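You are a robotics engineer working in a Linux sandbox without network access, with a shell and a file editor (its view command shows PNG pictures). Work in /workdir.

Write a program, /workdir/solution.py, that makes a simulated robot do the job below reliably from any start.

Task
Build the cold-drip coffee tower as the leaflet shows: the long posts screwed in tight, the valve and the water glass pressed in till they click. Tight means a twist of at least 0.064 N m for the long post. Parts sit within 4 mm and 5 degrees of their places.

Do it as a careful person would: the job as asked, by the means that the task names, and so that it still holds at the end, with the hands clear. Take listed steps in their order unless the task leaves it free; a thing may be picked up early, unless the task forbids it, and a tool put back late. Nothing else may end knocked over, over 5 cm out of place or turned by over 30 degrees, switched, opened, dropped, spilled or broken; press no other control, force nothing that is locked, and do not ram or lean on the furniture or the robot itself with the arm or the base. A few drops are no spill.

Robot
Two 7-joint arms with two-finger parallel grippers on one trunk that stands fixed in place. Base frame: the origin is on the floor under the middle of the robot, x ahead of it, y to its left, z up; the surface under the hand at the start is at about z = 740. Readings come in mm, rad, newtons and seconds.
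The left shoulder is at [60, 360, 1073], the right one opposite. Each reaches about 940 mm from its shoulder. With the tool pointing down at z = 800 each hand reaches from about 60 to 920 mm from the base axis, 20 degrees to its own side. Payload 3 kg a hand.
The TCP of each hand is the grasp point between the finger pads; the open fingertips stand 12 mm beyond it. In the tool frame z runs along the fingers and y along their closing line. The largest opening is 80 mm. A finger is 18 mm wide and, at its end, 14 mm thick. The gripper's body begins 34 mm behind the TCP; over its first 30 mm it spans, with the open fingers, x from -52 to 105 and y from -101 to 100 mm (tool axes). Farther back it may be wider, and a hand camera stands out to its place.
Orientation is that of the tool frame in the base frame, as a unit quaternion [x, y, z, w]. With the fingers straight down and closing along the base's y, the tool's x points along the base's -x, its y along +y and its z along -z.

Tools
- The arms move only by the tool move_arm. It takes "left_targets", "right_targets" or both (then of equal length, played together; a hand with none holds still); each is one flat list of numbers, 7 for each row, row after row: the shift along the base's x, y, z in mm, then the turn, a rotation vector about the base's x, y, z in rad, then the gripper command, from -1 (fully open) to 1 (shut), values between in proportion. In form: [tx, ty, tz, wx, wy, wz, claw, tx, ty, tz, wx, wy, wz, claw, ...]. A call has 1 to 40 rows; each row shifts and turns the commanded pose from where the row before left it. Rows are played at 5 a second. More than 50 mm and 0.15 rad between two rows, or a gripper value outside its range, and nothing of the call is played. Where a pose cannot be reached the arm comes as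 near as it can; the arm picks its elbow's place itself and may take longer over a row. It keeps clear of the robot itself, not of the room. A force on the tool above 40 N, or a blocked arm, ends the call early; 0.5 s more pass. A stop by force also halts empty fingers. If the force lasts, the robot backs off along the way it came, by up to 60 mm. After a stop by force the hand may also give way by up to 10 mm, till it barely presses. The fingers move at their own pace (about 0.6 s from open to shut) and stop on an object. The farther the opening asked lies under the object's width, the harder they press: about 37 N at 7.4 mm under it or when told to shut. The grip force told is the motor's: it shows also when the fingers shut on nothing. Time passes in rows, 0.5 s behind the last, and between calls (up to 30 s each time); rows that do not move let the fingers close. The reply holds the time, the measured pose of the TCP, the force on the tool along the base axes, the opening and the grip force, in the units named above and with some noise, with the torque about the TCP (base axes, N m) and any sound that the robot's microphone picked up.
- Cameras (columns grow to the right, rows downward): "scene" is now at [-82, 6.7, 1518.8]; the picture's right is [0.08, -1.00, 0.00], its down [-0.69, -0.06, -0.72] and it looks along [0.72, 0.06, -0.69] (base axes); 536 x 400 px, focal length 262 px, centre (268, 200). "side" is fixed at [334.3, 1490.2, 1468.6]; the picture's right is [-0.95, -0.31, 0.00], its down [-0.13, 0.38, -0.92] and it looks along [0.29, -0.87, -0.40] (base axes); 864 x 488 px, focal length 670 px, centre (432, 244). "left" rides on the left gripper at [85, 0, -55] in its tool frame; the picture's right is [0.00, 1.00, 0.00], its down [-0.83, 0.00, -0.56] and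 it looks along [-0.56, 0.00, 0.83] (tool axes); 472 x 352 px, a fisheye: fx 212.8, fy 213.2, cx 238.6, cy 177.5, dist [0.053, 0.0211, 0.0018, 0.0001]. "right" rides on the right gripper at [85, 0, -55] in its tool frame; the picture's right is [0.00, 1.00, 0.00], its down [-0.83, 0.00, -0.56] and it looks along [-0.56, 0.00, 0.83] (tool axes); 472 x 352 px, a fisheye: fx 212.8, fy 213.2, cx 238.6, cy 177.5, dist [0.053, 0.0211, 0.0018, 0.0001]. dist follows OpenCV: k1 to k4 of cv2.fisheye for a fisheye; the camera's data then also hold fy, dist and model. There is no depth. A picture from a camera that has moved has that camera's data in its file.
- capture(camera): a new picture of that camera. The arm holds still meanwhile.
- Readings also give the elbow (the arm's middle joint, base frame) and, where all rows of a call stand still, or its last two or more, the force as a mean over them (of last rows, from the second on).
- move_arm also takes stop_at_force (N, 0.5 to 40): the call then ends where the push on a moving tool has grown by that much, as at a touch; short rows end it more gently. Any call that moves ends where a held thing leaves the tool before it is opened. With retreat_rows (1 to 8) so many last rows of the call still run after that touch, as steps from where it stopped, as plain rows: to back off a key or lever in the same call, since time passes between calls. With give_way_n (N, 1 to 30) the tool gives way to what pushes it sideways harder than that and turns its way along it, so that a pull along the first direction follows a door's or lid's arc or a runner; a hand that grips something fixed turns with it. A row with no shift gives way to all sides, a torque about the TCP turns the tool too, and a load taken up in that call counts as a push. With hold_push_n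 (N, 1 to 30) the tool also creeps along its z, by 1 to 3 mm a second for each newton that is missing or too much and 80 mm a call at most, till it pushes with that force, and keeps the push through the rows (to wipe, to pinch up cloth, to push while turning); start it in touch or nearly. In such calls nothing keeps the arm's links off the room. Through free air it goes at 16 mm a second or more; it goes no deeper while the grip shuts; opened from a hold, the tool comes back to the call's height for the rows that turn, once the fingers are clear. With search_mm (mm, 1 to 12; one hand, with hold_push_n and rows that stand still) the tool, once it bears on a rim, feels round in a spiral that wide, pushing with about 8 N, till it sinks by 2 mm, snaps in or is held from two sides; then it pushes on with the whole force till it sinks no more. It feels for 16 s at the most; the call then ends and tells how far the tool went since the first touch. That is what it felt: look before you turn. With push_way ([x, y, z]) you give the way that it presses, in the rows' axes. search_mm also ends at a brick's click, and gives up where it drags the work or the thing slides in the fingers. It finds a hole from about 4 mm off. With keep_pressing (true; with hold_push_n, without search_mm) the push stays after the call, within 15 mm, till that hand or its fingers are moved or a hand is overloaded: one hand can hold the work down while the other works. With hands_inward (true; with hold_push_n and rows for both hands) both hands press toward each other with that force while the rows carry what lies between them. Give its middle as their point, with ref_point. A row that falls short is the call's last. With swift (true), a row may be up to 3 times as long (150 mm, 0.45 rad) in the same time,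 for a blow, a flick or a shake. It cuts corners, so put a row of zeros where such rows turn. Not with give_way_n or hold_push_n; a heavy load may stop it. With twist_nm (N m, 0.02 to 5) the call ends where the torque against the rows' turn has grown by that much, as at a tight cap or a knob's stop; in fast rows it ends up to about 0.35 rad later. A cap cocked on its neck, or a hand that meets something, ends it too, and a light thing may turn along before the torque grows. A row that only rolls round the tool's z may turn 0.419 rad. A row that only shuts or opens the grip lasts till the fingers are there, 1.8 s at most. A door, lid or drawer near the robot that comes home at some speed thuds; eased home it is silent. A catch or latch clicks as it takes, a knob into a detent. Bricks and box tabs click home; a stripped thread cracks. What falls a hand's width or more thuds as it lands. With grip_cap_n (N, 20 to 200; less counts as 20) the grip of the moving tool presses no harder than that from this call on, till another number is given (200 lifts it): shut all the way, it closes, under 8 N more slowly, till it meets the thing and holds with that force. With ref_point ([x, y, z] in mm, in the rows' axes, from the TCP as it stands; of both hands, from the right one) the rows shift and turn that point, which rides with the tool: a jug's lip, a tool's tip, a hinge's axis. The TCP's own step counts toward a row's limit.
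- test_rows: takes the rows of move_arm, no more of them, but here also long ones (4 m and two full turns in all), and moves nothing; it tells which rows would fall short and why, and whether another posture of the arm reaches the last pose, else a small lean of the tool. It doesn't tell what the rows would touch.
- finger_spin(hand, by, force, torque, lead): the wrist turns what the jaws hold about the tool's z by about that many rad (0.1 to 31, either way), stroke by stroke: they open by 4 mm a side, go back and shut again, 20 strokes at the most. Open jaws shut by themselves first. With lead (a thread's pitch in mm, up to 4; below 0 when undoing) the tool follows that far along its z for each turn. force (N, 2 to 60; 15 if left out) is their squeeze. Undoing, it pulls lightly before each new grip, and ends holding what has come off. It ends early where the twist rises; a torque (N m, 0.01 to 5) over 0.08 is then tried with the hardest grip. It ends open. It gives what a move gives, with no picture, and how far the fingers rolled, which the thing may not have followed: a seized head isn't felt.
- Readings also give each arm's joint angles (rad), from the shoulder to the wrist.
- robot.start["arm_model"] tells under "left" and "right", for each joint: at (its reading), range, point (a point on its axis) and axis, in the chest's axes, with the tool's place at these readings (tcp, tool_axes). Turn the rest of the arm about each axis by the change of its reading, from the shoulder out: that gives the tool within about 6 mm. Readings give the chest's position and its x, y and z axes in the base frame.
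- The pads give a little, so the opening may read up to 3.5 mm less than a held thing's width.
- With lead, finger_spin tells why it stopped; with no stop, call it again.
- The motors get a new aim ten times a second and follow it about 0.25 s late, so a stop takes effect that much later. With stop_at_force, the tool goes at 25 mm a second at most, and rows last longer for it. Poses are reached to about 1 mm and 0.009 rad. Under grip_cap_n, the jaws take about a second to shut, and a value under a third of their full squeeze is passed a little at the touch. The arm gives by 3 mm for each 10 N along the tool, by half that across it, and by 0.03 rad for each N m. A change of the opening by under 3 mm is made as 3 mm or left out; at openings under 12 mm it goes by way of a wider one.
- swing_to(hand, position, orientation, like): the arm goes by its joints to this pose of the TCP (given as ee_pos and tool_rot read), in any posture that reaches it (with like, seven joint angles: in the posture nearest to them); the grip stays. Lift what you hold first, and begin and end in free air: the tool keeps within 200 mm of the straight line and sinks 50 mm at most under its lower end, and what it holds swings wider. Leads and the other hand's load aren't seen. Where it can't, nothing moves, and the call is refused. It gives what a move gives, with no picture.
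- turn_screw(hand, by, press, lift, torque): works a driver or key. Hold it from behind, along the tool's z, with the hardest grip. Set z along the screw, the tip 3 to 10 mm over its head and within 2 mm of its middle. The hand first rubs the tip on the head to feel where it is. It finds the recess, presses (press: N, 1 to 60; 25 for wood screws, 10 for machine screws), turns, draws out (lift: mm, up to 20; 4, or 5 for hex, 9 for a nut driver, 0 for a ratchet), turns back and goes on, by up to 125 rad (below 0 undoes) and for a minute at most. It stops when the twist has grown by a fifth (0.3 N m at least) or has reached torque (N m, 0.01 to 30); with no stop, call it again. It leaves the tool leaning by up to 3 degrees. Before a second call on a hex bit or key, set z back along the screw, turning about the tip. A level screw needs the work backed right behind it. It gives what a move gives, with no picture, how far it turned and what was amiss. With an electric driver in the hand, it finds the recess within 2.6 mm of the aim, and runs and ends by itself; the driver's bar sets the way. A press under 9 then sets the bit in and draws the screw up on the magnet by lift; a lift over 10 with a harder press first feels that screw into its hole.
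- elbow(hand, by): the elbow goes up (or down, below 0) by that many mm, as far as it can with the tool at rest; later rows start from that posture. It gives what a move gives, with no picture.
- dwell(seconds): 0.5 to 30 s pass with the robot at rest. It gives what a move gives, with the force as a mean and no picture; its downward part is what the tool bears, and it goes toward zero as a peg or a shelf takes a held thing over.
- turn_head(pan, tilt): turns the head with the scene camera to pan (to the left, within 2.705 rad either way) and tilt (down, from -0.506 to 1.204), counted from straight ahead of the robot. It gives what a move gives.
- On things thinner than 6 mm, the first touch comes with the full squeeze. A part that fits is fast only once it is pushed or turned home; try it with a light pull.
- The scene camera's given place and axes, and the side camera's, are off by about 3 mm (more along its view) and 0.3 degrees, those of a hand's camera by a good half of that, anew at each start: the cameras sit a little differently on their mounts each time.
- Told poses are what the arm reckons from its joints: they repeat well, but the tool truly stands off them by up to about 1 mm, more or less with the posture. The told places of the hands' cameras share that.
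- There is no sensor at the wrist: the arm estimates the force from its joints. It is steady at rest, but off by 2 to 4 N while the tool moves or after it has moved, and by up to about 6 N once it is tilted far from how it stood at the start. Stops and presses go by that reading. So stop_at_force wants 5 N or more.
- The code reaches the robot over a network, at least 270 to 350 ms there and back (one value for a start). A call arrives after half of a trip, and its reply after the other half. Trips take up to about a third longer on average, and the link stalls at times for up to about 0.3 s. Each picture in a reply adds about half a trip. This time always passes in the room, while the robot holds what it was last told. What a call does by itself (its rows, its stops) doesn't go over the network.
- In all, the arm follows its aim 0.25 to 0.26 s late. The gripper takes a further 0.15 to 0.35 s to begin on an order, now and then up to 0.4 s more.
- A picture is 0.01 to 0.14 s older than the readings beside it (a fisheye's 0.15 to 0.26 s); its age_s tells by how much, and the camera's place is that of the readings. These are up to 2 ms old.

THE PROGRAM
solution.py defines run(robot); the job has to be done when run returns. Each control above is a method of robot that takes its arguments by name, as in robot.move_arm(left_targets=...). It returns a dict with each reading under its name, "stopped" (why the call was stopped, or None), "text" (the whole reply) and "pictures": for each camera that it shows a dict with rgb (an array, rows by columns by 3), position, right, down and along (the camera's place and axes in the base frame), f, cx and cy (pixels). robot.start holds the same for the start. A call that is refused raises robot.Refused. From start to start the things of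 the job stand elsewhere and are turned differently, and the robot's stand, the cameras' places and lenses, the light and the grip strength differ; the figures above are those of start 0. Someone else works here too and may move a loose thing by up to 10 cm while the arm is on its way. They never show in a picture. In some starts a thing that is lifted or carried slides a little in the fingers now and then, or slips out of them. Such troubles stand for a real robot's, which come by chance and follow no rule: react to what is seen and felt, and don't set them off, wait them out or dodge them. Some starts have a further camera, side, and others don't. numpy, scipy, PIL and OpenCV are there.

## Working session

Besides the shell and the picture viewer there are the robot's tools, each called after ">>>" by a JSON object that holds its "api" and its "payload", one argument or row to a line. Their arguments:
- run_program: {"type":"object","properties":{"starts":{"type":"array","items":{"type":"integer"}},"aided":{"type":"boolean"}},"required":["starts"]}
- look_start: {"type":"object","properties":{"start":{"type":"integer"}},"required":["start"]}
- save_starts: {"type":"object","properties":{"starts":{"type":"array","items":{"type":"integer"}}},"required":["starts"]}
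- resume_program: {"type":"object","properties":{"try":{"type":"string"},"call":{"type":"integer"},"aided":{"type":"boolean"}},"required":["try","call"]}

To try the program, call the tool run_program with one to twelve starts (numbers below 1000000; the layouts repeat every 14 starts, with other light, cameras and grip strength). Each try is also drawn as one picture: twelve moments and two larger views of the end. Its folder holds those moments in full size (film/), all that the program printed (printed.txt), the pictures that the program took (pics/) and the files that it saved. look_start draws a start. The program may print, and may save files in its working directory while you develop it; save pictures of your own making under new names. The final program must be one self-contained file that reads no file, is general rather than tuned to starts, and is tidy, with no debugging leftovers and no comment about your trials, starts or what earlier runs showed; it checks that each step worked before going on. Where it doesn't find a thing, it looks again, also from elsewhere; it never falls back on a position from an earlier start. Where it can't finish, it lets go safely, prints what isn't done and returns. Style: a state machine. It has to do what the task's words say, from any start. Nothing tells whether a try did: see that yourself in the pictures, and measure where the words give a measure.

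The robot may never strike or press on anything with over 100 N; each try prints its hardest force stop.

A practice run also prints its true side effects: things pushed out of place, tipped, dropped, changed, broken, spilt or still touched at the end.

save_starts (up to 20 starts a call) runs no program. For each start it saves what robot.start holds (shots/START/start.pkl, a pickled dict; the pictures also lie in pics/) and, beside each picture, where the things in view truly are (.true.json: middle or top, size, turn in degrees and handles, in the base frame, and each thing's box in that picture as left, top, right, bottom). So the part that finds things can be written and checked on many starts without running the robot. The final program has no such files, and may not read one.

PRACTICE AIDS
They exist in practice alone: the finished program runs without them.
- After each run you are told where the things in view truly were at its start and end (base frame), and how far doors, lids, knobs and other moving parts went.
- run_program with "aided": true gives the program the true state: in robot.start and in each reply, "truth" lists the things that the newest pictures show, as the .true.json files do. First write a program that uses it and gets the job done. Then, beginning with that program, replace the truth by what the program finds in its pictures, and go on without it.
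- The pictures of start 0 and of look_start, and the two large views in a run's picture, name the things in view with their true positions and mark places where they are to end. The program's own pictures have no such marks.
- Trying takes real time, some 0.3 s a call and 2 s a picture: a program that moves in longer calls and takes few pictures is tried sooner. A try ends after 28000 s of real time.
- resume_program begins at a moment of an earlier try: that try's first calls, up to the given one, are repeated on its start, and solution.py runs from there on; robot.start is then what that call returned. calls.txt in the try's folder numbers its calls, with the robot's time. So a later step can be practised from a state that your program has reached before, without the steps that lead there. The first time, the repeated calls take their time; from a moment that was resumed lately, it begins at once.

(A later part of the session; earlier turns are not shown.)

```bash
cd /workdir; cat src/s4*.py src/s5*.py
```

```text
# ------------------------------------------------------------------------------------------------- world

PARTS = {'base': BASE, 'flask': FLASK, **dict.fromkeys(LONG_POSTS, LONG_POST), 'cup shelf': CUP_SHELF,
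         'grounds cup': CUP, 'drip screen': SCREEN, **dict.fromkeys(SHORT_POSTS, SHORT_POST), 'top shelf': TOP_SHELF,
         'valve': VALVE, 'water glass': WATER_GLASS, 'lid': LID}
DISCS = ['base', 'cup shelf', 'top shelf']
LOOSE_PARTS = ['flask', 'grounds cup', 'drip screen', 'valve', 'water glass', 'lid']
GLASSWARE = ['flask', 'grounds cup', 'water glass']
TELLTALES = {BASE: [WALNUT], CUP_SHELF: [WALNUT], TOP_SHELF: [WALNUT], LID: [WALNUT], FLASK: [GLASS],
             CUP: [GLASS, GROUNDS], WATER_GLASS: [GLASS], SCREEN: [STEEL], VALVE: [BLACK], LONG_POST: [BRASS],
             SHORT_POST: [BRASS]}


def level(T, height):
    return frame((T[0, 3], T[1, 3], height), axes(Z, T[:3, 0]))


def clash(a, b):
    """Whether two things claim much the same room."""
    if norm(a.middle - b.middle) > a.model.radius + b.model.radius:
        return False
    a, b = sorted((a, b), key=lambda thing: thing.model.radius)
    gaps = b.distance(place(a.T, a.model.surface(6)))
    least = a.model.radius * (0.9 if a.name in GLASSWARE and b.name in GLASSWARE else 0.55)
    crowded = a.model.radius > 0.6 * b.model.radius and norm(a.middle - b.middle) < least
    return crowded or np.mean(gaps < -2) > 0.1 or gaps.min() < -8


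def borne(thing, things):
    """Whether a thing is about as low as the table top or touches one of these, and so is not in mid-air."""
    balls = part_balls(thing.model, thing.T)
    return balls[:, 2].min() < TABLE_Z + 30 or clearance(balls, things) < 6


class World:
    """Where things are, where those in doubt were last thought to be, and which parts sit in the tower."""

    def __init__(self):
        self.things, self.doubted, self.table, self.built = {}, {}, None, []

    def __getitem__(self, name):
        return self.things[name]

    def put(self, thing):
        self.things[thing.name] = thing
        self.doubted.pop(thing.name, None)

    def doubt(self, name):
        if name in self.things:
            self.doubted[name] = self.things.pop(name)

    def others(self, *names):
        return [thing for name, thing in self.things.items() if name not in names]

    def seat(self, name):
        return Thing(name, PARTS[name], self['base'].T @ STEPS[name].seat)

    def later(self, name):
        """The other things as they will be when this part's turn has come."""
        before = list(STEPS)[:list(STEPS).index(name)]
        return self.others(name, *before) + [self.seat(part) for part in before]

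    def set_base(self, T):
        self.put(self['base'].at(level(T, TABLE_Z)))
        for name in self.built:
            self.put(self.seat(name))

    def refit_tower(self, views):
        """Fits the tower anew, as one body. Gives the base's pose just as these views show it. Where a shelf in
        the hand hides the tower, its turn is left as it is."""
        others, start, rng, best = self.others('base', *self.built), self['base'], np.random.default_rng(0), (None, -1)
        turns = not any(thing.name in DISCS for view in views for thing in view.held)
        for scatter in (0, 1, 1, 1, 2, 2, 2):
            shake = twist(rng.normal(size=6) * [5, 5, 0, 0, 0, 0.08 * turns] * scatter, start.middle)
            base, *parts = (self[name].at(shake @ self[name].T) for name in ['base'] + self.built)
            reaches = (18, 13, 9, 6, 4, 3, 2, 2) if scatter else (9, 6, 4, 3, 2, 2)
            base, found = fit(base, views, others, (4, 4, 1.5, 0.005, 0.005, 0.04 if turns else 0.001), reaches, parts)
            best = max(best, (base, found - 0.04 * bool(scatter)), key=itemgetter(1))
            if best[1] > 0.48:
                break
        base, found = best
        note('tower', found, scatter, base.T[:3, 3] - start.T[:3, 3], np.degrees(rotvec(base.T[:3, :3] @ start.T[:3, :3].T)), against_truth(base))  # DEBUG
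        if found < 0.3:
            return start.T
        self.set_base(base.T)
        return base.T

    def true_seat(self, name, views):
        """A part's seat just as these views show it: by the tower, and then by the parts that take it."""
        base, step = self.refit_tower(views), STEPS[name]
        tower = {part: self[part].at(base @ inv(self['base'].T) @ self[part].T) for part in ['base'] + self.built}
        drawn, seen = [], []
        for support in step.supports:
            others = [tower.get(thing.name, thing) for thing in self.others(support)]
            thing, _ = fit(tower[support], views, others, (0.6, 0.6, 0.01, 1e-4, 1e-4, 0.008), (3, 2, 2))
            marks = circle_of_three(0) if support in DISCS else [np.zeros(3)]
            drawn.append(place(tower[support].T, marks))
            seen.append(place(thing.T, marks))
        drawn, seen = np.concatenate(drawn), np.concatenate(seen)
        spokes = drawn - drawn.mean(0)
        yaw = np.cross(spokes, seen - drawn)[:, 2].sum() / ((spokes ** 2).sum() + 1)
        note('supports', (seen - drawn).mean(0), np.degrees(yaw)) if norm((seen - drawn).mean(0)) > 0.3 else None  # DEBUG
        return twist(np.r_[(seen - drawn).mean(0), yaw * Z], drawn.mean(0)) @ base @ step.seat

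    def sits(self, name, views):
        """Whether the views show a part in its seat, rather than above it or beside it."""
        seat, others = Thing(name, PARTS[name], self.true_seat(name, views)), self.others(name)
        near, covers = best_views(seat.middle, views, others, 6)
        options = [(seat, 0)]
        for height in np.arange(0, STEPS[name].depth + 3, 4) if near else ():
            thing, found = fit(seat.at(frame(height * Z) @ seat.T), near, others, (1, 1, 1, 0.02, 0.02, 0.02), (4, 3, 2, 2))
            options.append((thing, quality(thing, found, near, covers) + 0.1 * (height == 0)))
        thing, sureness = max(options, key=itemgetter(1))
        note('sits', np.array([s for _, s in options[1:]]), thing.middle - seat.middle, np.degrees(angle_between(thing.axis, Z)))  # DEBUG
        self.put(seat)
        return sureness > SURE and norm(thing.middle - seat.middle) < 3.5 and angle_between(thing.axis, Z) < 0.08

    def follow(self, name, views, margin):
        """Finds a loose part anew at its known place, or near there if that suits the views better by a margin.
        Gives how sure that is."""
        (thing, sureness), others = self.refit(self[name], views, (1.5, 1.5, 1.5, 0.03, 0.03, 0.03)), self.others(name)
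        near, covers = best_views(thing.middle, views, others, 6)
        note('follow', sureness, thing.middle - self[name].middle, np.degrees(angle_between(thing.axis, self[name].axis)))  # DEBUG
        if near and sureness < CERTAIN - margin:
            rival, better = max(polish(thing, sureness, near, covers, others, 20),
                                best_pose(thing, *guesses(thing.model, thing.middle), views, others), key=itemgetter(1))
            note('  rival', better, rival.middle - thing.middle, np.degrees(angle_between(thing.axis, rival.axis)))  # DEBUG
            if better > sureness + margin:
                thing, sureness = rival, better
        note('  followed', against_truth(thing)) if against_truth(thing) else None  # DEBUG
        if sureness > SURE:
            self.put(thing)
            if thing.axis[2] > 0.999:
                self.put(thing.at(frame(thing.middle, axes(Z, thing.T[:3, 0])) @ frame(-thing.model.middle)))
                self.put(self.refit(self[name], views, (1, 1, 1, 1e-4, 1e-4, 0.03))[0])
        return sureness

    def find(self, names, views, heights=None, least=SURE):
        """Searches the table for parts that may be taken for each other, perhaps standing at known heights.
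        Gives the names of those not found."""
        for name in names:
            self.things.pop(name, None)
        points = grid(span(480, 1050, 8), span(-650, 750, 8), TABLE_Z + np.array([8, 20, 32, 46, 60]))
        for shelf in set(DISCS) & set(self.built):
            points = np.r_[points, self[shelf].middle + grid(span(-72, 72, 8), span(-72, 72, 8), span(10, 100, 15))]
        known, size, spots = self.others(), PARTS[names[0]].radius, {}
        for material in {material for name in names for material in TELLTALES[PARTS[name]]}:
            spots[material] = peaks(points, share_of(material, points, views, known, 61 if size > 75 else 5), 10, 1.3 * size)
        options = {name: [(None, 0)] for name in names}
        for name in self.doubted.keys() & names:
            thing, sureness = self.refit(self.doubted[name], views)
            options[name] += [(thing, sureness + 0.04)] * int(sureness > least - 0.08)
        for batch, enough in ((slice(0), CERTAIN + 0.05), (slice(len(names) + 1), SURE + 0.12), (slice(len(names) + 1, None), 0)):
            for name, height in zip(names, heights or [None] * len(names)):
                for spot in (spot for material in TELLTALES[PARTS[name]] for spot in spots[material][batch]):
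                    starts = guesses(PARTS[name], spot, height)
                    thing, sureness = best_pose(Thing(name, PARTS[name]), *starts, views, known, height is not None)
                    if sureness > least and borne(thing, known) and not any(clash(thing, other) for other in known):
                        options[name].append((thing, sureness))
            for choice in sorted(product(*options.values()), key=lambda choice: -sum(sureness for _, sureness in choice)):
                things = [thing for thing, _ in choice if thing]
                if not any(clash(a, b) for a, b in combinations(things, 2)):
                    break
            if min(sureness for _, sureness in choice) > enough:
                break
        for thing in things:
            self.put(thing)
        self.debug = getattr(self, 'debug', []) + [[[(round(float(q), 2), t.name, t.middle.round().astype(int).tolist()) for t, q in sorted(o[1:], key=lambda c: -c[1])[:3]]] for o in options.values()]  # DEBUG
        return [name for name in names if name not in self.things]

    def refit(self, thing, views, spread=LOOSE):
        """Fits a thing anew. Gives it at its new pose, and how sure that is."""
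        others = self.others(thing.name)
        near, covers = best_views(thing.middle, views, others, 6)
        if not near:
            return thing, 0
        thing, found = fit(thing, near, others, spread)
        return thing, quality(thing, found, near, covers) if thing.name in PARTS else found

    def find_fixtures(self, views):
        """Places the boards under their shelves, calibrates the cameras by them, and finds table and leaflet."""
        for name, model, shelf in (('post board', POST_BOARD, 'cup shelf'), ('glass board', GLASS_BOARD, 'top shelf')):
            seat = frame(SHELF_SEATS[PARTS[shelf]])
            near, covers = best_views(self[shelf].middle, views, self.others(), 6)
            starts = frame(self[shelf].T[:3, 3], turn(Z, np.radians([0, 90, 180, 270]))) @ inv(seat)
            pose, _ = max((slide(model, T, (12, 12, 0.25), near, self.others()) for T in starts), key=itemgetter(1))
            self.put(self.refit(Thing(name, model, pose), views, FLAT)[0])
            for kind, seats in POST_SEATS.items() if model is POST_BOARD else ():
                for post_name, at in zip([n for n in PARTS if PARTS[n] is kind], seats):
                    self.put(Thing(post_name, kind, self[name].T @ frame(at)))
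        flat = DISCS + ['post board', 'glass board']
        for eye in {view.eye for view in views}:
            calibrate([view for view in views if view.eye is eye], [self[name] for name in flat], self.others())
        for name in flat:
            self.put(self.refit(self[name], views, FLAT)[0])
        x, y, _ = self['base'].middle
        table, _ = slide(TABLE, frame((x - 170, y, TABLE_Z)), (60, 80, 0.03), views, self.others())
        starts = frame(table[:3, 3] + grid([430], [-300, 0, 300], [0]), table[:3, :3] @ LEAFLET_LEAN)
        leaflet, _ = max((slide(LEAFLET, T, (60, 90, 0.12), views, self.others()) for T in starts), key=itemgetter(1))
        self.table = Thing('table', TABLE, table)
        self.put(Thing('leaflet', LEAFLET, leaflet))

    def understand(self, views):
        """Finds everything in views of the whole table. Gives the names of the parts that are missing."""
        self.things = {}
        if self.find(DISCS, views, [SHELF_SEATS.get(PARTS[name], 0 * Z)[2] for name in DISCS]):
            return [name for name in PARTS if name not in self.things]
        self.find_fixtures(views)
        astray = []
        for name in LONG_POSTS + SHORT_POSTS:
            thing, sureness = self.refit(self[name], views, (3, 3, 0.5, 0.03, 0.03, 0.01))
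            self.put(thing)
            if sureness < SURE:
                astray.append(name)
        groups = [GLASSWARE, ['valve'], ['drip screen'], ['lid']] + [[name] for name in astray]
        return [name for group in groups for name in self.find(group, views)]


# --------------------------------------------------------------------------------------------------- arms

def two_turns(a, b, u, v, sign):
    """The angles about a and b that take u to v; nan where there are none."""
    c, n = a @ b, np.cross(a, b)
    x, y = (c * (u @ b) - v @ a) / (c * c - 1), (c * (v @ a) - u @ b) / (c * c - 1)
    rest = ((u * u).sum(-1) - x * x - y * y - 2 * x * y * c) / (n @ n)
    between = x[:, None] * a + y[:, None] * b + (sign * np.sqrt(np.where(rest < 0, np.nan, rest)))[:, None] * n
    return angle_about(a, between, v), angle_about(b, u, between)


class Arm:
    """Kinematics of one arm: a ball shoulder, an elbow, a two-axis wrist and the tool's roll."""

    def __init__(self, model, chest):
        self.at, (self.low, self.high) = np.array(model['at']), np.array(model['range']).T
        self.point, self.axis = place(chest, model['point']), unit(model['axis']) @ chest[:3, :3].T
        self.tool = chest @ frame(model['tcp'], spin(rotvec(np.array(model['tool_axes']).T)))
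        self.shoulder, self.elbow, self.wrist = self.point[[0, 3, 4]]
        self.sense = np.sign(self.axis[6] @ self.tool[:3, 2])
        self.rolls = span(self.low[6] + 0.1, self.high[6] - 0.1, 0.15)

    def forward(self, q):
        """The tool's pose, the elbow and the wrist for joint angles (..., 7)."""
        change, R, shift, points = np.asarray(q) - self.at, np.eye(3), np.zeros(3), []
        for i in range(7):
            points.append(mul(R, self.point[i]) + shift)
            R = R @ turn(self.axis[i], change[..., i])
            shift = points[-1] - mul(R, self.point[i])
        return frame(shift, R) @ self.tool, points[3], points[4]

    def inverse(self, T):
        """All postures for the tool poses (n, 4, 4): the index of the pose and the joint angles of each."""
        axis, T = self.axis, T @ inv(self.tool)
        R6 = T[:, None, :3, :3] @ turn(axis[6], self.at[6] - self.rolls)
        reach = self.shoulder - place(T, self.point[6:]) - mul(R6, self.wrist - self.point[6])
        fore, upper = self.wrist - self.elbow, self.shoulder - self.elbow
        cos = (fore @ fore + upper @ upper - (reach ** 2).sum(-1)) / (2 * norm(fore) * norm(upper))
        pose, roll = (np.repeat(index, 2) for index in np.nonzero(np.abs(cos) < 1))
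        R6, bend, sign = R6[pose, roll], angle_about(axis[3], fore, upper), np.resize([1, -1], len(pose))
        d4 = bend - np.sign(bend) * np.arccos(cos[pose, roll])
        R4 = turn(axis[3], d4)
        d5, d6 = two_turns(axis[4], axis[5], mul(R6.swapaxes(1, 2), reach[pose, roll]), upper @ R4 - fore, sign)
        keep = np.repeat(np.flatnonzero(np.isfinite(d5)), 2)
        R3 = (R6 @ (R4 @ turn(axis[4], d5) @ turn(axis[5], d6)).swapaxes(1, 2))[keep]
        d1, d2 = two_turns(axis[0], axis[1], np.tile(axis[2], (len(keep), 1)), R3 @ axis[2], np.resize([1, -1], len(keep)))
        d3 = angle_about(axis[2], axis[1], mul((turn(axis[0], d1) @ turn(axis[1], d2)).swapaxes(1, 2), R3 @ axis[1]))
        q = np.c_[d1, d2, d3, d4[keep], d5[keep], d6[keep], self.rolls[roll[keep]] - self.at[6]] + self.at
        middle = (self.low + self.high) / 2
        q = (q - middle + np.pi) % (2 * np.pi) - np.pi + middle
        within = ((q > self.low + 0.08) & (q < self.high - 0.08)).all(1)
        return pose[keep][within], q[within]

    def strain(self, q):
        """How awkward postures are: near the joints' ends, stretched out, or with the elbow swung aside."""
        room = np.minimum(q - self.low, self.high - q)
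        return (6 * (np.maximum(0.5 - room, 0) ** 2).sum(-1) + 8 * np.maximum(1.0 - q[..., 3], 0) ** 2
                + q ** 2 @ [0.1, 0, 0.3, 0, 0.1, 0, 0] + np.maximum(np.abs(q[..., 1]) - 1.2, 0) * 3)

    def postures(self, T, like=None):
        """The easiest posture for each tool pose and its cost, which is infinite for poses out of reach."""
        pose, q = self.inverse(T)
        cost = self.strain(q) + (0 if like is None else np.abs(q - like).sum(1))
        order = np.argsort(-cost)
        best, costs = np.tile(self.at, (len(T), 1)), np.full(len(T), np.inf)
        best[pose[order]], costs[pose[order]] = q[order], cost[order]
        return best, costs

    def balls(self, q):
        """Balls round the wrist and the forearm, for joint angles (n, 7)."""
        T, elbow, wrist = self.forward(q)
        side = 55 * unit(np.cross(T[:, :3, 2], wrist - T[:, :3, 3]))
        centres = [wrist + side, wrist - side] + [wrist + share * (elbow - wrist) for share in span(0, 1, 0.2)]
        return np.concatenate([np.stack(centres, 1), np.full((len(q), len(centres), 1), 70)], -1)


def packed(block, radius, margin):
    """Balls (centre, radius) that fill a block, and points along the two long edges of its far face."""
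    low, high = block.low, block.high
    inner = grid(*[span(a + radius, max(b - radius, a + radius), 1.3 * radius) for a, b in zip(low, high)])
    edge = grid([low[0], high[0]], span(low[1], high[1], max(1.3 * radius, 15)), [high[2]])
    return np.r_[np.c_[inner, np.full(len(inner), radius + margin)], np.c_[edge, np.full(len(edge), margin)]]


@cache
def hand_balls(gap):
    """Balls round the hand, in the tool's frame. Those of the bulky parts include a margin."""
    sizes = [(21, 4), (16, 4)] + [(4.5, 0)] * 2 + [(4.5, 0.5)] * 2 + [(9, 1)] * 2
    camera = [(95, 0, -65, 28), (72, 0, -80, 20), (45, 0, -88, 20)]
    flange = [(0, 0, z, 54) for z in (-150, -190, -225)]
    flange += [(60 * math.cos(a), 60 * math.sin(a), -135, 32) for a in np.arange(8) * np.pi / 4]
    return np.concatenate([packed(block, *size) for block, size in zip(hand_blocks(gap), sizes)] + [camera, flange])


def part_balls(model, T=np.eye(4)):
    points = place(T, model.surface(max(model.radius / 6, 7)))
    return np.c_[points, np.zeros(len(points))]


def carried(T, balls):
    """Balls (n, 4) given in the frames T (..., 4, 4), as (..., n, 4)."""
    centres = place(T, balls[:, :3])
    return np.concatenate([centres, np.broadcast_to(balls[:, 3:], centres.shape[:-1] + (1,))], -1)


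def clearance(balls, things, most=30):
    """The least distance of each set of balls (..., n, 4) from the table and these things, up to `most`."""
    flat = balls.reshape(-1, 4)
    lowest = flat[:, 2] - flat[:, 3]
    gaps = np.minimum(lowest - TABLE_Z, most)
    low = np.arange(len(flat))
    for thing in sorted(things, key=lambda thing: -thing.top):
        low = near = low[lowest[low] < thing.top + most]
        for k in (1, 0):
            near = near[np.abs(flat[near, k] - thing.middle[k]) < thing.model.radius + flat[near, 3] + most]
        if len(near):
            gaps[near] = np.minimum(gaps[near], thing.distance(flat[near, :3]) - flat[near, 3])
    return gaps.reshape(balls.shape[:-1]).min(-1)


def joint_line(a, b, step):
    return a + span(0, 1, step / max(np.abs(b - a) @ [1, 1, 0.6, 0.6, 0.4, 0.4, 0.2], 1e-6))[:, None] * (b - a)


def find_way(arm, start, goal, balls, things, toll):
    """Postures that lead from one posture to another clear of the things, or None. It is the cheapest way by
    stations round the two ends, where `toll` gives an extra cost for the tool's places."""
    def room(q):
        return np.minimum(clearance(carried(arm.forward(q)[0], balls), things), clearance(arm.balls(q), things))

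    def stations(q):
        T = arm.forward(q)[0]
        near = grid([-30, 0, 30], [-30, 0, 30], [20, 50, 90])
        far = grid([-70, 0, 120, 240], [-150, 0, 150], [-240, -160, -80, 0, 40, 90, 160, 260])
        shifts = np.r_[near, far] @ axes(Z, arm.shoulder - T[:3, 3]).T
        found, cost = arm.postures(frame(T[:3, 3] + shifts, T[:3, :3]), q)
        found = np.r_[[q], found[cost < np.inf]]
        return np.r_[[q], found[1:][room(found)[1:] > 25]]

    @cache
    def free(a, b, least):
        """Whether the way between two stations keeps a distance; at a cramped end it has to gain it steadily."""
        q = joint_line(nodes[a], nodes[b], 0.02)
        gain = 0.02 * np.arange(len(q)) * 2.5 * least
        needed = np.minimum(least, np.minimum(rooms[a] + gain, rooms[b] + gain[::-1]) - 2)
        return all((room(q[first::4]) > needed[first::4]).all() for first in range(min(4, len(q))))

    nodes = np.r_[stations(start), stations(goal)[::-1]]
    rooms, places, turns = room(nodes), arm.forward(nodes)[0][:, :3, 3], np.abs(nodes[:, None] - nodes)
    legs = places - places[:, None]
    tolls = np.mean([toll(places[:, None] + share * legs) for share in (0.1, 0.3, 0.5, 0.7, 0.9)], 0)
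    for least in (22, 12):
        cost = (np.maximum(norm(legs, axis=-1), 300 * turns.max(-1)) + 30 * turns.sum(-1) + 25) * (1 + tolls)
        for _ in range(500):
            total, before = dijkstra(cost, indices=0, return_predecessors=True)
            if total[-1] == np.inf:
                break
            way = [len(nodes) - 1]
            while way[0]:
                way.insert(0, before[way[0]])
            blocked = [(a, b) for a, b in pairwise(way) if not free(a, b, least)]
            if not blocked:
                return nodes[way]
            cost[tuple(np.transpose(blocked))] = np.inf
    return None
```

```bash
cd /workdir; cat src/s6*.py src/s7*.py
```

```text
# ----------------------------------------------------------------------------------------------- planning

DOWN = np.diag([-1.0, 1, -1])
# Where a part may be held: a stretch of its axis, its width there, and how far off the axis the grip's middle is.
BANDS = {CUP_SHELF: [(0, 11, 51.3, 50.1)], TOP_SHELF: [(11, 24, 38, 0)],
         FLASK: [(59, 72, 39.6, 0), (4, 44, 58, 0)], CUP: [(50, 66, 50, 0), (21, 46, 50, 0)],
         SCREEN: [(19, 34, 13, 0)], VALVE: [(40, 56, 29.6, 0), (16, 40, 16.6, 0)], WATER_GLASS: [(33, 79, 58, 0), (0, 11, 11.2, 0)],
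         LID: [(14, 29, 16, 0), (6, 12, 58.8, 0)], LONG_POST: [(40, 122, 14.4, 0)], SHORT_POST: [(20, 74, 14.4, 0)]}
# The parts that roll when they lie on their side: the height of the middle of their round wall, and its radius.
ROLLERS = {WATER_GLASS: (56, 29), FLASK: (24, 29)}
# The slants (degrees) at which a part may be let go on a flat top, and those at which it then comes to rest.
RESTS = {CUP: {80: 80}, VALVE: {75: 75}, WATER_GLASS: {90: 90}, LONG_POST: {90: 90}, SHORT_POST: {90: 90},
         FLASK: {0: 0, 15: 0, 90: 90}, SCREEN: {0: 0, 20: 0, 42: 0, 114: 114}, LID: {0: 0, 20: 0, 42: 0, 140: 140}}
# The fingers' play round a part, the height at which a post is turned, and the slant at which a part is seen end on.
PLAY, SCREW_GRIP, END_ON = 8, 116, 0.95


class Grips(NamedTuple):
    """Ways to hold a part: tool poses in its frame, the widths held and their costs."""
    T: np.ndarray
    width: np.ndarray
    cost: np.ndarray

    def only(self, chosen):
        return Grips(*(field[chosen] for field in self))


class Hold(NamedTuple):
    """A hand at a part: the tool's pose, the part's pose and the width held."""
    cost: float
    hand: object = None
    tool: np.ndarray = None
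    part: np.ndarray = None
    width: float = 0.0


@cache
def grips_of(model):
    found = []
    for low, high, width, aside in BANDS[model]:
        around = span(0, 2 * np.pi / 3, 0.27)[:-1] if len(model.pieces) > 1 else [0]
        slants = np.radians([0] if aside else np.arange(-180, 180, 15))
        heights = span(low + 2, high + 3, max(3, (high - low) / 8))
        height, slant, shallow, side, spin_z = grid(heights, slants, [0, 4, 7], sorted({-aside, aside}), around).T
        T = frame(np.c_[shallow * np.sign(slant), side, height], turn(Y, slant) @ DOWN) @ frame(-PAD[:, 1].mean() * Z)
        axis = place(inv(T), grid([-1.5, 1.5], [0], np.arange(low + 0.25, high, 0.5)))[..., ::2]
        touch = ((axis > PAD[0]) & (axis < PAD[1])).all(-1).reshape(len(T), 2, -1).sum(-1).min(-1) / 2
        good = (touch > min(7.5, high - low - 2.5)) & ((shallow == 0) | (np.abs(np.sin(slant)) > 0.4))
        for gap, back, least in [(width + 1, 0, -0.6)] + [(width + PLAY, back, 1.5) for back in range(0, 61, 10)]:
            balls = carried(backed(T[good], back), hand_balls(round(gap, 1)))
            good[good] = (model.distance(balls[..., :3]) - balls[..., 3]).min(1) > least
        lever = np.abs((height - model.middle[2]) * np.sin(slant))
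        cost = np.maximum(15 - touch, 0) / 6 + shallow / 10 + lever / 100
        if model is VALVE:
            cost += 3 * np.clip(1.6 - np.abs(slant - END_ON) / 0.4, 0, 1)
        if model is LONG_POST:
            cost += 2.0 * ((slant != 0) | (np.abs(height - PAD[:, 1].mean() - SCREW_GRIP + 7) > 6))
        found.append(Grips(frame(R=turn(Z, spin_z)) @ T, np.full(len(T), width), cost).only(good))
    return Grips(*map(np.concatenate, zip(*found)))


def raised(T, height):
    return frame(height * Z) @ T


def backed(T, distance):
    return T @ frame(-distance * Z)


def alike(T, model, near):
    """Of the poses in which the model looks as it does at T, the one that is turned most like `near`."""
    R = T[:3, :3].T @ near[:3, :3]
    angle = math.atan2(R[1, 0] - R[0, 1], R[0, 0] + R[1, 1])
    if len(model.pieces) > 1:
        angle = round(angle / (2 * np.pi / 3)) * 2 * np.pi / 3
    return T @ frame(R=turn(Z, angle))


def rise(thing, things):
    """How far a thing has to go straight up to be well clear of these."""
    heights = span(10, 100, 3)
    clear = clearance(carried(raised(thing.T, heights[:, None]), part_balls(thing.model)), things) > 10
    return heights[clear.argmax()] if clear.any() else heights[-1]


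def rate_holds(hands, thing, grips, things, turns=24, toil=0.0):
    """For each hand and grip: the cost of that hold on the thing where it is, and the best of the poses
    that leave the thing looking the same, of which a round one has `turns`. `toil` is the cost of each radian
    that the joints have to go."""
    turns = 3 if len(thing.model.pieces) > 1 else turns
    parts = thing.T @ frame(R=turn(Z, np.arange(turns) * 2 * np.pi / turns))
    T = parts[:, None] @ grips.T
    slant = angle_between(T[..., :3, 2], -Z)
    cost = np.where(slant < (1.85 if thing.top > TABLE_Z + 150 else 1.25), 1.1 * slant ** 2, np.inf)
    things = [other for other in things if norm(other.middle - thing.middle) < other.model.radius + 400]
    stages = [(PLAY, 0, 0, 3), (0, 0, 0, 0), (PLAY, 20, 0, 1), (PLAY, 50, 0, 1), (PLAY, 80, 0, 1), (PLAY, 0, 30, 1)]
    for width, (play, back, up, weight) in product(np.unique(grips.width), stages):
        live = (cost < np.inf) & (grips.width == width)
        room = clearance(carried(raised(backed(T[live], back), up), hand_balls(round(width + play, 1))), things, 7)
        cost[live] += np.where(room > 0.7, weight * (1 - room / 7) ** 2, np.inf)
    live, costs = cost < np.inf, np.tile(cost, (len(hands), 1, 1))
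    for hand, own in zip(hands, costs):
        q, strain = hand.arm.postures(T[live])
        near = strain < np.inf
        for pose in (backed(T[live][near], 70), raised(T[live][near], 40)):
            strain[near] += 0.3 * hand.arm.postures(pose)[1]
        near = strain < np.inf
        strain[near] += np.where(clearance(hand.arm.balls(q[near]), things) > 0, 0, np.inf)
        own[live] += strain + toil * np.abs(q - hand.q).max(1)
    return costs.min(1), parts[costs.argmin(1)]


def best_hold(hands, grips, cost, parts):
    """The cheapest of the holds that `rate_holds` has rated."""
    if not cost.size or cost.min() == np.inf:
        return Hold(np.inf)
    hand, grip = np.unravel_index(cost.argmin(), cost.shape)
    return Hold(cost.min(), hands[hand], parts[hand, grip] @ grips.T[grip], parts[hand, grip], grips.width[grip])


def resting_places(world, thing, things, hands, shun=None, rests=None):
    """Ways to lay the thing down on free spots of the table and the boards, not near the point `shun`:
    pairs of the thing as it is let go and as it comes to rest. `rests` stands in for the thing's own slants."""
    model, rim = thing.model, span(0, 2 * np.pi, 0.4)
    rests = rests or RESTS.get(model, {0: 0})
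    air = np.r_[[(0, 0, 90, 45)], [(r * math.cos(a), r * math.sin(a), 75, 10) for r in (40, 80) for a in rim]]
    spots = []
    for floor, edge in ((world.table, 45), (world['post board'], 5), (world['glass board'], 5)):
        top, margin = floor.model.pieces[0][0], edge + min(model.radius, 45)
        points = place(floor.T, grid(*[span(a + margin, b - margin, 15) for a, b in zip(top.low[:2], top.high[:2])], top.high[2:]))
        reach = np.min([norm((points - hand.arm.shoulder)[:, :2], axis=1) for hand in hands], 0)
        score = clearance(carried(frame(points), air), things, 40) / 10 - np.maximum(reach - 640, 0) / 50
        score -= norm(points - thing.middle, axis=1) / 200
        good = (reach < 800) & (shun is None or norm(points - shun, axis=1) > 170)
        spots.append(np.c_[points, score][good])
    spots = np.concatenate(spots)

    def laid(R):
        return frame(Z * foot(model, R[None, :, 2]) - R @ model.middle, R)

    ways = [[laid(R @ slant) for slant in turn(Y, np.radians(slants))] for slants in rests.items()
            for R in turn(Z, np.arange(8 if slants[0] else 1) * np.pi / 4)]
    free = np.zeros((len(ways), len(spots)), bool)
    for fits, (_, resting) in zip(free, ways):
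        balls = part_balls(model, resting)
        balls = np.unique(np.round(balls / 8) * 8 * [1, 1, 0, 0] + [0, 0, 12.5, 0], axis=0)
        fits[:] = clearance(carried(frame(spots[:, :3]), balls), things, 13) > 12
    score = np.where(free.any(0), spots[:, 3] + 2 * free.mean(0) + 100, 0)
    chosen = peaks(np.c_[spots[:, :3], np.arange(len(spots))], score, 4, 90) if len(spots) else []
    return [tuple(thing.at(frame(spot[:3]) @ T) for T in way) for spot in chosen
            for way, fits in zip(ways, free[:, int(spot[3])]) if fits]


def plan(world, hands, thing, seat, now, later=None, shun=None):
    """How to pick the thing up and where to put it: in its seat, or down at one of two stops on the way there.
    `now` are the things round about. If `later` gives those at the time of its turn, it is only moved aside."""
    grips, rated = grips_of(thing.model), {}

    def costs(lying, things):
        key = tuple(np.r_[lying.middle, lying.axis].round(2)), id(things)
        if key not in rated:
            rated[key] = rate_holds(hands, lying, grips, things)[0]
        return rated[key]

    start, parts = rate_holds(hands, thing, grips, now, 120 if thing.axis[2] < 0.99 else 48)
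    onward = costs(seat, later or now) + grips.cost
    best, target = best_hold(hands, grips, start + onward + (np.inf if later else 0), parts), seat
    for bearable in (7, 20):
        if best.cost > bearable and max(start.min(), onward.min()) < np.inf:
            offers = [onward]
            for stop, resting in resting_places(world, thing, now + (later or []), hands, shun):
                again = 2 + (norm(stop.middle - thing.middle) + norm(stop.middle - seat.middle)) / 400
                again += (costs(resting, later or now) + onward).min() + 2 * angle_between(stop.axis, resting.axis)
                if again + start.min() < best.cost:
                    offers.append(costs(stop, now) + grips.cost + again)
                    hold = best_hold(hands, grips, start + offers[-1], parts)
                    if hold.cost < best.cost:
                        best, target = hold, stop
            onward = np.min(offers, 0)
    return best, target


def plan_base(world, hands):
    """The least shift of the base that brings its threaded holes within easy reach from straight above, and
    the hold with fingertips in its recess that draws it there."""
    base, things = world['base'], world.others('base')
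    shifts = grid(span(-48, 48, 6), span(-48, 48, 6), [0])
    shifts = shifts[norm(shifts, axis=1) <= 48]
    holes = place(base.T, circle_of_three(0)) + shifts[:, None]
    far = np.min([norm((holes - hand.arm.shoulder)[..., :2], axis=-1) for hand in hands], 0).max(1)
    rim = part_balls(BASE, base.T)
    rim = rim[rim[:, 2] > TABLE_Z + 8]
    room = np.min([clearance(carried(frame(share * shifts), rim), things) for share in (0.5, 1)], 0)
    cost = np.maximum(far - 780, 0) + 0.3 * norm(shifts, axis=1) + np.where(room < min(clearance(rim, things), 6) - 1, np.inf, 0)
    shift = shifts[cost.argmin()]
    grips = Grips(frame(25.2 * Z, turn(Z, np.arange(8) * np.pi / 12) @ DOWN), np.full(8, 14.0), np.zeros(8))
    start, parts = rate_holds(hands, base, grips, things)
    return shift, best_hold(hands, grips, start + rate_holds(hands, base.at(frame(shift) @ base.T), grips, things)[0], parts)


def plan_rolling(hand, thing, things):
    """A stroke of the fingertips over the top of a lying part that rolls it nearer: the tool's poses and the part
    where it then lies. None if there is no such stroke."""
    if thing.model not in ROLLERS or abs(thing.axis[2]) > 0.1:
        return None
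    (height, radius), inward = ROLLERS[thing.model], unit(np.cross(thing.axis, Z))
    inward *= np.sign(inward @ (hand.arm.shoulder - thing.middle))
    wall = place(thing.T, thing.model.surface(2))
    wall = np.c_[wall, np.zeros(len(wall))][wall[:, 2] > wall[:, 2].min() + 4]
    free = np.cumprod(clearance(carried(frame(np.outer(np.arange(25), inward)), wall), things, 2) > 0).sum()
    strokes = []
    for beyond, tilt, side in grid(span(0, 0.4, 0.08), span(0.5, 1, 0.1), [1, -1]):
        rolled = np.linspace(0, min(beyond + 0.35, free / radius), 16)[:, None]
        tips = (radius - 2.5) * (np.cos(rolled - beyond) * Z + np.sin(rolled - beyond) * inward) + radius * rolled * inward
        R = axes(-math.cos(tilt) * Z - math.sin(tilt) * inward, side * Z)
        poses = frame(thing.T[:3, 3] + height * thing.axis + tips - R @ [-side * PAD[1, 0], 0, PAD[1, 1]], R)
        room = clearance(carried(poses, hand_balls(PLAY)), things, 8).min()
        cost = hand.arm.postures(poses[:1])[1][0] - 10 * rolled.max() - room / 4
        if free > 3 and room > 1 and cost < np.inf:
            strokes.append((cost, poses, thing.at(frame(radius * rolled.max() * inward) @ thing.T)))
    return min(strokes, key=itemgetter(0))[1:] if strokes else None


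def plan_screwing(hands, post, things):
    """The best hold straight above a post."""
    grips = Grips(frame([SCREW_GRIP * Z], DOWN), np.array([14.4]), np.zeros(1))
    return best_hold(hands, grips, *rate_holds(hands, post, grips, things))


def plan_setting(hand, target, things):
    """The best hold with which the hand can set its load down as the target lies."""
    grips = Grips(inv(hand.load.T)[None], np.array([round(hand.gap) + 1.0]), np.zeros(1))
    return best_hold([hand], grips, *rate_holds([hand], target, grips, things, 120, 0.3))


# -------------------------------------------------------------------------------------------------- hands

class Trouble(Exception):
    """A step didn't go as planned."""


def between(a, b, shares):
    """Poses at these shares of the straight way from a to b."""
    shares = np.asarray(shares, float)[..., None]
    return frame(a[:3, 3] + shares * (b - a)[:3, 3], spin(shares * rotvec(b[:3, :3] @ a[:3, :3].T)) @ a[:3, :3])


def apart(a, b):
    """The distance and the angle between two poses."""
    return norm((b - a)[:3, 3]), norm(rotvec(b[:3, :3] @ a[:3, :3].T))


def line(a, b, step):
    """Poses on the straight way from a to b, a row apart."""
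    distance, angle = apart(a, b)
    return between(a, b, span(0, 1, 1 / max(distance / step, angle / min(0.14, step / 60), 1))[1:])


class Hand:
    """One arm with its gripper and camera. `T` is the tool's measured pose and `aim` the one it was last sent to.
    `load` is the held part, posed in the tool's frame."""

    def __init__(self, robot, side):
        start = robot.start
        self.robot, self.side, self.claw, self.load, self.heard = robot, side, -1.0, None, ''
        self.arm = Arm(start['arm_model'][side], frame(start['chest position'], np.array(start['chest axes']).T))
        self.outward = np.sign(self.arm.shoulder[1])
        self.call('dwell', seconds=0.5)
        self.eye = Eye(self.picture(), self.T)

    @property
    def held(self):
        """The load, posed in the room."""
        return self.load.at(self.T @ self.load.T)

    def call(self, control, **arguments):
        try:
            reply = getattr(self.robot, control)(**arguments)
        except self.robot.Refused as refusal:
            raise Trouble(f'{control} was refused: {refusal}') from None
        turned = Rotation.from_quat(reply[f'{self.side}_tool_rot']).as_matrix()
        self.T = self.aim = frame(reply[f'{self.side}_ee_pos'], turned)
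        self.q, self.gap = np.array(reply[f'{self.side}_joint angles']), reply[f'{self.side}_finger_gap']
        self.heard += str(reply.get('heard') or '')
        return reply

    def picture(self):
        return self.robot.capture(camera=self.side)['pictures'][self.side]

    def look(self):
        view = View(self.picture(), self.eye, self.gap)
        self.T = view.tool
        return view

    def near(self, T, distance):
        return np.all(np.array(apart(self.T, T)) < [distance, distance / 100])

    def play(self, poses, rest=1, **options):
        """Leads the tool through these poses, a row each, and rests for some rows. Gives why it stopped early."""
        path = np.concatenate([[self.aim], poses] + [poses[-1:]] * rest)
        turns = rotvec(path[1:, :3, :3] @ path[:-1, :3, :3].swapaxes(1, 2))
        rows = np.c_[np.diff(path[:, :3, 3], axis=0), turns, np.full(len(turns), self.claw)].round(5)
        for first in range(0, len(rows), 40):
            targets = {f'{self.side}_targets': rows[first:first + 40].ravel().tolist()}
            stopped = self.call('move_arm', **targets, **options)['stopped']
            if stopped:
                return stopped
        if self.near(path[-1], 2):
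            self.aim = between(path[-1], self.T, 0.35)
        return None

    def move(self, T, step=45.0, **options):
        return self.play(line(self.aim, T, step), **options)

    def feel(self, T, step=5):
        """Goes slowly to a pose where nothing should be in the way."""
        if self.move(T, step, stop_at_force=10) and not self.near(T, 2.5):
            raise Trouble(f'the {self.side} hand met something')

    def lower(self, distance, force):
        """Goes slowly down. Gives whether it came to push with that force."""
        return bool(self.move(raised(self.aim, -distance), 1.5, stop_at_force=force))

    def roll(self, angle, step=0.4, pitch=0):
        """Turns the tool about its own axis, going ahead by `pitch` for each full turn. Gives how far it turned."""
        start, angles = self.q[6], span(0, angle, step)[1:]
        self.play(self.aim @ frame(np.outer(angles * pitch / (2 * np.pi), Z), turn(Z, angles)))
        return self.arm.sense * (self.q[6] - start)

    def roll_room(self):
        """How far the tool can roll back and forth without the last joint nearing its ends."""
        return sorted(self.arm.sense * (np.array([self.arm.low[6] + 0.65, self.arm.high[6] - 0.65]) - self.q[6]))

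    def set_gap(self, gap):
        """Sets the fingers' opening for the rows to come."""
        self.claw = float(np.clip(1 - 2 * gap / FULL_GAP, -1, 1))

    def grip(self, gap):
        self.set_gap(gap)
        if self.play(self.aim[None], rest=0):
            self.play(self.aim[None], rest=0)

    def balls(self):
        own = hand_balls(round(max(self.gap, FULL_GAP * (1 - self.claw) / 2)))
        return own if self.load is None else np.r_[own, part_balls(self.load.model, self.load.T)]

    def leg(self, a, b):
        """The tool's poses, a row apart, as the joints go evenly from one posture to another."""
        path = self.arm.forward(joint_line(a, b, 0.005))[0]
        rows = np.cumsum([max(np.divide(apart(*pair), (42, 0.125))) + 1e-6 for pair in pairwise(path)])
        return path[1:][np.searchsorted(rows, span(0, rows[-1], 1)[1:] - 1e-9)]

    def travel(self, T, things, toll=lambda places: 0, like=None):
        """Goes to a pose on a way that is clear of these things."""
        for attempt in range(3):
            goal, cost = self.arm.postures(T[None], like)
            way = find_way(self.arm, self.q, goal[0], self.balls(), things, toll) if cost[0] < np.inf else None
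            if way is None:
                raise Trouble(f'the {self.side} hand finds no way')
            path = np.concatenate([self.leg(a, b) for a, b in pairwise(way)])
            path[-1] = T
            stopped = self.play(path) if attempt < 2 else self.swing(T, goal[0])
            if self.load and self.gap < SHUT_GAP:
                raise Trouble('it has slipped out')
            if self.near(T, 5):
                return
            if 'force' in (stopped or ''):
                break
        raise Trouble(f'the {self.side} hand was stopped on its way: {stopped}')

    def swing(self, T, q):
        return self.call('swing_to', hand=self.side, position=T[:3, 3].tolist(), like=q.tolist(),
                         orientation=Rotation.from_matrix(T[:3, :3]).as_quat().tolist())['stopped']

    def scan(self, point, things):
        """Takes pictures all round from above a point, or from as near to there as the hand can get."""
        inward = unit((self.arm.shoulder - point) * [1, 1, 0])
        shifts = grid([0, 50, 100, 150, 200], [0, 50, 100, 150, 200, 260]) @ [Z, inward]
        stations = frame(point * [1, 1, 0] + (TABLE_Z + 220) * Z + shifts[np.argsort(norm(shifts, axis=1))], DOWN)
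        rolls = span(self.arm.low[6] + 0.5, self.arm.high[6] - 0.5, 0.4)
        for q, cost in zip(*self.arm.postures(stations)):
            q = np.c_[np.tile(q[:6], (len(rolls), 1)), rolls[::1 if self.q[6] < rolls.mean() else -1]]
            poses = self.arm.forward(q)[0]
            if cost < 1 and min(clearance(carried(poses, self.balls()), things).min(), clearance(self.arm.balls(q), things)[0]) > 22:
                self.travel(poses[0], things, like=q[0])
                views = [self.look()]
                for k in range(1, len(poses) - 3, 4):
                    self.roll(self.arm.sense * (q[k + 3, 6] - q[k - 1, 6]))
                    views.append(self.look())
                return views
        return []

    def park(self, things):
        home = frame(self.arm.shoulder + [380, 190 * self.outward, -50], DOWN)
        if norm(self.T[:3, 3] - home[:3, 3]) > 20:
            self.travel(home, things)
```

```bash
cd /workdir; sed -n 1,260p src/s8*.py
```

```text
# ------------------------------------------------------------------------------------------------ the job

PATIENCE = 10


class Groping:
    """Where a seat may truly be, against where it was seen, as tries at it fail."""

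    def __init__(self, play, turns):
        errors = np.random.default_rng(0).normal(size=(900, 3)) * np.resize([1, 1, 2], (900, 1)) * (0.5 + 0.4 * play)
        self.poses = frame(errors * [1, 1, 0], turn(Z, errors[:, 2] / 62 * turns))
        self.play, self.marks, self.chance, self.best = play, circle_of_three(0) * np.array(turns), np.ones(900), np.eye(4)
        self.catches = np.array([self.caught(T) for T in self.poses])

    def caught(self, T):
        return norm((place(self.poses, self.marks) - place(T, self.marks))[..., :2], axis=-1).max(-1) < self.play

    def rule_out(self, T):
        self.chance[self.caught(T)] *= 0.15
        self.best = self.poses[(self.catches @ self.chance).argmax()]


class Job:
    """The state machine: each state is a method that gives the next one."""

    def __init__(self, robot):
        self.hands, self.world = [Hand(robot, side) for side in ('right', 'left')], World()
        self.hand, self.name, self.hold, self.target, self.seating = self.hands[0], 'base', None, None, False
        self.troubles, self.moves, self.turned = Counter(), Counter(), {}
        self.unforeseen, self.down = LOOSE_PARTS[1:], Z

    def run(self, state):
        while state:
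            try:
                save_state(self, state)  # DEBUG
                state = state()
            except Trouble as trouble:
                print(f'{self.name}: {trouble}')
                self.troubles[self.name] += 1
                state = self.recover if self.troubles[self.name] < PATIENCE + 3 else self.give_up

    def use(self, hand):
        for other in self.hands:
            if other is not hand:
                other.park(self.world.others())
        self.hand = hand or self.hand

    def nearest_hand(self, point):
        return min(self.hands, key=lambda hand: norm(hand.arm.shoulder - point))

    def look(self):
        """Takes a picture with the working hand and finds its load in it."""
        hand, view = self.hand, self.hand.look()
        downs, self.down = np.array([self.down, -hand.T[2, :3]]), -hand.T[2, :3]
        if hand.load:
            if hand.gap < SHUT_GAP:
                raise Trouble('it has slipped out')
            thing, sureness = fit_held(hand.held, view, downs)
            note('load', sureness, (inv(hand.T) @ thing.T)[:3, 3] - hand.load.T[:3, 3], np.degrees(angle_between(thing.axis, hand.held.axis)), 'gap', hand.gap, against_truth(thing))  # DEBUG
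            hand.load, view.held = thing.at(inv(hand.T) @ thing.T), [thing]
        return view

    def lost(self, why):
        """Puts the part's place in doubt, so that it will be looked for."""
        self.hand.load = None
        self.world.doubt(self.name)
        self.turned.pop(self.name, None)
        return Trouble(why)

    def toll(self, places):
        """Loads are carried low and well within the table's front edge."""
        within = (places - self.world.table.T[:3, 3]) @ self.world.table.T[:3, 0]
        return np.maximum(places[..., 2] - TABLE_Z - 70, 0) / 30 + np.clip((60 - within) / 10, 0, 15)

    def back_off(self, distance=60):
        """Draws the empty hand back along its fingers, or else upwards."""
        hand, T = self.hand, self.hand.aim
        ways = np.array([backed(T, distance), raised(backed(T, distance / 2), distance / 2), raised(T, distance)])
        room = np.min([clearance(carried(T + share * (ways - T), hand.balls()), self.world.others(), 5)
                       for share in (0.2, 0.4, 0.7, 1)], 0)
        hand.move(ways[(np.where(hand.arm.postures(ways, hand.q)[1] < np.inf, room, -99) - [0, 1, 1.5]).argmax()], 15)

    def widest_gap(self, tool, width):
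        """The opening that leaves as much room between the fingers as round them."""
        plays = np.array([PLAY, 11, 15, 22])
        gaps = np.minimum(width + plays, FULL_GAP)
        poses = np.array([backed(tool, back) for back in (0, 15, 30, 50)])
        room = [clearance(carried(poses, hand_balls(round(gap))), self.world.others(self.name), 12).min() for gap in gaps]
        return gaps[np.minimum(plays / 2, room).argmax()]

    def let_go(self):
        hand = self.hand
        self.world.put(hand.held)
        hand.grip(self.widest_gap(hand.T, max(self.hold.width, hand.gap)))
        hand.load = None
        self.back_off()

    def survey(self):
        """Looks over the whole table, from further places if something is missing."""
        unknown, views = [Thing('unknown', Model(Block((0, -800, 0), (800, 800, 160))), frame((480, 0, TABLE_Z)))], []
        for x, ys in ((700, (120, 380)), (620, (20, 260)), (760, (220, 500))):
            for hand in self.hands:
                for y in ys:
                    views += hand.scan(np.array([x, y * hand.outward, 0]), unknown)
                hand.park(unknown)
                balance([view for view in views if view.eye is hand.eye])
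            if not self.world.understand(views):
                break
        check_truth(self.world)  # DEBUG
        return self.draw_base if self.world.table else self.give_up

    def draw_base(self):
        """Draws the base a little nearer by its recess, if its holes are too far off."""
        shift, hold = plan_base(self.world, self.hands)
        note('shift', shift, hold.cost)  # DEBUG
        if norm(shift) == 0 or not hold.hand or self.moves['base']:
            return self.choose
        self.use(hold.hand)
        hand, start = self.hand, self.world['base'].T
        hand.set_gap(hold.width + PLAY)
        hand.travel(raised(hold.tool, 60), self.world.others())
        self.world.refit_tower([self.look()])
        tool = self.world['base'].T @ inv(start) @ hold.tool
        hand.move(raised(tool, 12), 20)
        hand.move(tool, 3, stop_at_force=8)
        if hand.near(tool, 3):
            self.moves['base'] += 1
            hand.move(frame(shift + 4 * unit(shift)) @ tool, 5, stop_at_force=25)
            hand.move(frame(-3 * unit(shift)) @ hand.T, 5)
        self.world.set_base(frame((hand.T - tool)[:3, 3]) @ self.world['base'].T)
        hand.move(raised(hand.T, 90), 25)
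        base, views = self.world['base'], [self.look()]
        base, sureness = best_pose(base, *guesses(BASE, base.middle, 0), views, self.world.others('base'), flat=True)
        note('base', sureness, base.middle - self.world['base'].middle)  # DEBUG
        if sureness < SURE:
            return self.survey
        self.world.set_base(base.T)
        return self.choose

    def choose(self):
        """Plans the next step of the leaflet, or a move that makes room for it or for a later one."""
        world, left = self.world, [name for name in STEPS if name not in self.world.built]
        if not left or max(self.troubles.values(), default=0) >= PATIENCE:
            return self.finish
        for self.name in left:
            if self.name not in world.things and (self.name == left[0] or self.troubles[self.name] < 3):
                return self.search
        self.name = name = left[0]
        if name in self.turned:
            return self.reach_post
        while world.built and self.unforeseen:
            if state := self.foresee(self.unforeseen[0]):
                return state
            self.unforeseen.pop(0)
        seat = world.seat(name)
        self.hold, self.target = plan(world, self.hands, world[name], seat, world.others(name))
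        self.seating = self.target is seat
        note('plan', name, describe(self.hold), 'seat' if self.seating else self.target.middle)  # DEBUG
        if state := self.grasp if self.hold.hand else self.make_room(name):
            return state
        self.troubles[name] += 2
        raise self.lost('no hand can get at it')

    def plan_aside(self, name, without=(), shun=None):
        world = self.world
        return plan(world, self.hands, world[name], world.seat(name), world.others(name, *without), world.later(name), shun)

    def take_on(self, name, hold, target):
        """Makes moving a part aside the next thing to do, if there is a hold for that."""
        if not hold.hand or self.moves[name] > 5:
            return None
        note('aside', name, describe(hold), target.middle)  # DEBUG
        self.name, self.hold, self.target, self.seating = name, hold, target, False
        self.moves[name] += 1
        return self.grasp

    def foresee(self, name):
        """Plans to move a part now if the tower would be in the way of getting it later."""
        world = self.world
        if name not in world.things:
            return None
        cost = plan(world, self.hands, world[name], world.seat(name), world.later(name))[0].cost
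        note('foresee', name, cost) if cost > 6 else None  # DEBUG
        if cost < 10:
            return None
        hold, target = self.plan_aside(name)
        if hold.cost < cost - 2:
            return self.take_on(name, hold, target)
        return self.make_room(name) if cost == np.inf else None

    def make_room(self, name):
        """Plans to move a loose neighbour that keeps the hands from a part, or else to roll the part nearer."""
        world, spot = self.world, self.world[name].middle
        loose = [thing for thing in world.others(name, *world.built) if thing.name in LOOSE_PARTS]
        for other in sorted(loose, key=lambda thing: norm(thing.middle - spot))[:3]:
            if self.plan_aside(name, [other.name])[0].hand:
                if state := self.take_on(other.name, *self.plan_aside(other.name, shun=spot)):
                    return state
        if self.moves[name] > 3 or not plan_rolling(self.nearest_hand(spot), world[name], world.others(name)):
            return None
        self.name = name
        self.moves[name] += 1
        return self.roll_nearer

    def roll_nearer(self):
        """Rolls a part that lies out of reach a little nearer, under the fingertips."""
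        world, name = self.world, self.name
        self.use(self.nearest_hand(world[name].middle))
        hand, (poses, _) = self.hand, plan_rolling(self.hand, world[name], world.others(name))
        hand.set_gap(PLAY)
        hand.travel(backed(poses[0], 65), world.others())
        self.follow([self.look()])
        stroke = plan_rolling(hand, world[name], world.others(name))
        if not stroke:
            raise Trouble('it cannot be rolled')
        poses, rolled = stroke
        hand.feel(raised(backed(poses[0], 12), 6))
        hand.play(np.r_[line(hand.aim, poses[0], 2), poses], rest=2, stop_at_force=25)
        note('rolled', (hand.T - poses[-1])[:3, 3], rolled.middle - world[name].middle, REC.last[hand.side + '_contact_force'])  # DEBUG
        hand.move(raised(hand.T, 10), 2)
        world.put(rolled)
        self.back_off()
        world.doubt(name)
        return self.search

    def search(self):
        """Looks for a part: first where it was thought to be or where the hand is, then all over the table."""
        world, name, views = self.world, self.name, []
        first = world.doubted[name].middle if name in world.doubted else self.hand.T[:3, 3]
        points = [first] + sorted(grid([680], [-380, -130, 130, 380], [0]), key=lambda point: norm(point - first))
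        for point in points:
            self.use(self.nearest_hand(point) if views else self.hand)
            views += self.hand.scan(point, world.others() + list(world.doubted.values()))
            if views and not world.find([name], views, least=SURE + 0.08 * (point is not points[-1])):
                note('found', world.debug[-1])  # DEBUG
                check_truth(world, name)  # DEBUG
                return self.found
        self.troubles[name] += 2
        raise Trouble('it is nowhere to be seen')

    def found(self):
        """Goes on with a part that has been found, which may be in its seat after all."""
        world, name = self.world, self.name
        off = world[name].middle - world.seat(name).middle
        if name == list(STEPS)[len(world.built)] and world[name].axis[2] > 0.996 and norm(off[:2]) < 3:
            if name in LONG_POSTS and off[2] < THREAD + 3:
                self.turned[name] = FREE_RUN
            elif name not in DISCS and not STEPS[name].clicks and off[2] < 4.5:
                return self.accept
        return self.choose

    def follow(self, views):
        """Makes sure that the part still lies much as it did."""
        world, name = self.world, self.name
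        before = world[name]
        sureness = world.follow(name, views, 0.1 + 0.05 * self.troubles[name])
        if sureness < SURE - 0.08:
            raise self.lost('it is no longer there')
        if norm(world[name].middle - before.middle) > 6 or angle_between(world[name].axis, before.axis) > 0.2:
            raise self.lost('it lies otherwise than it did')
```

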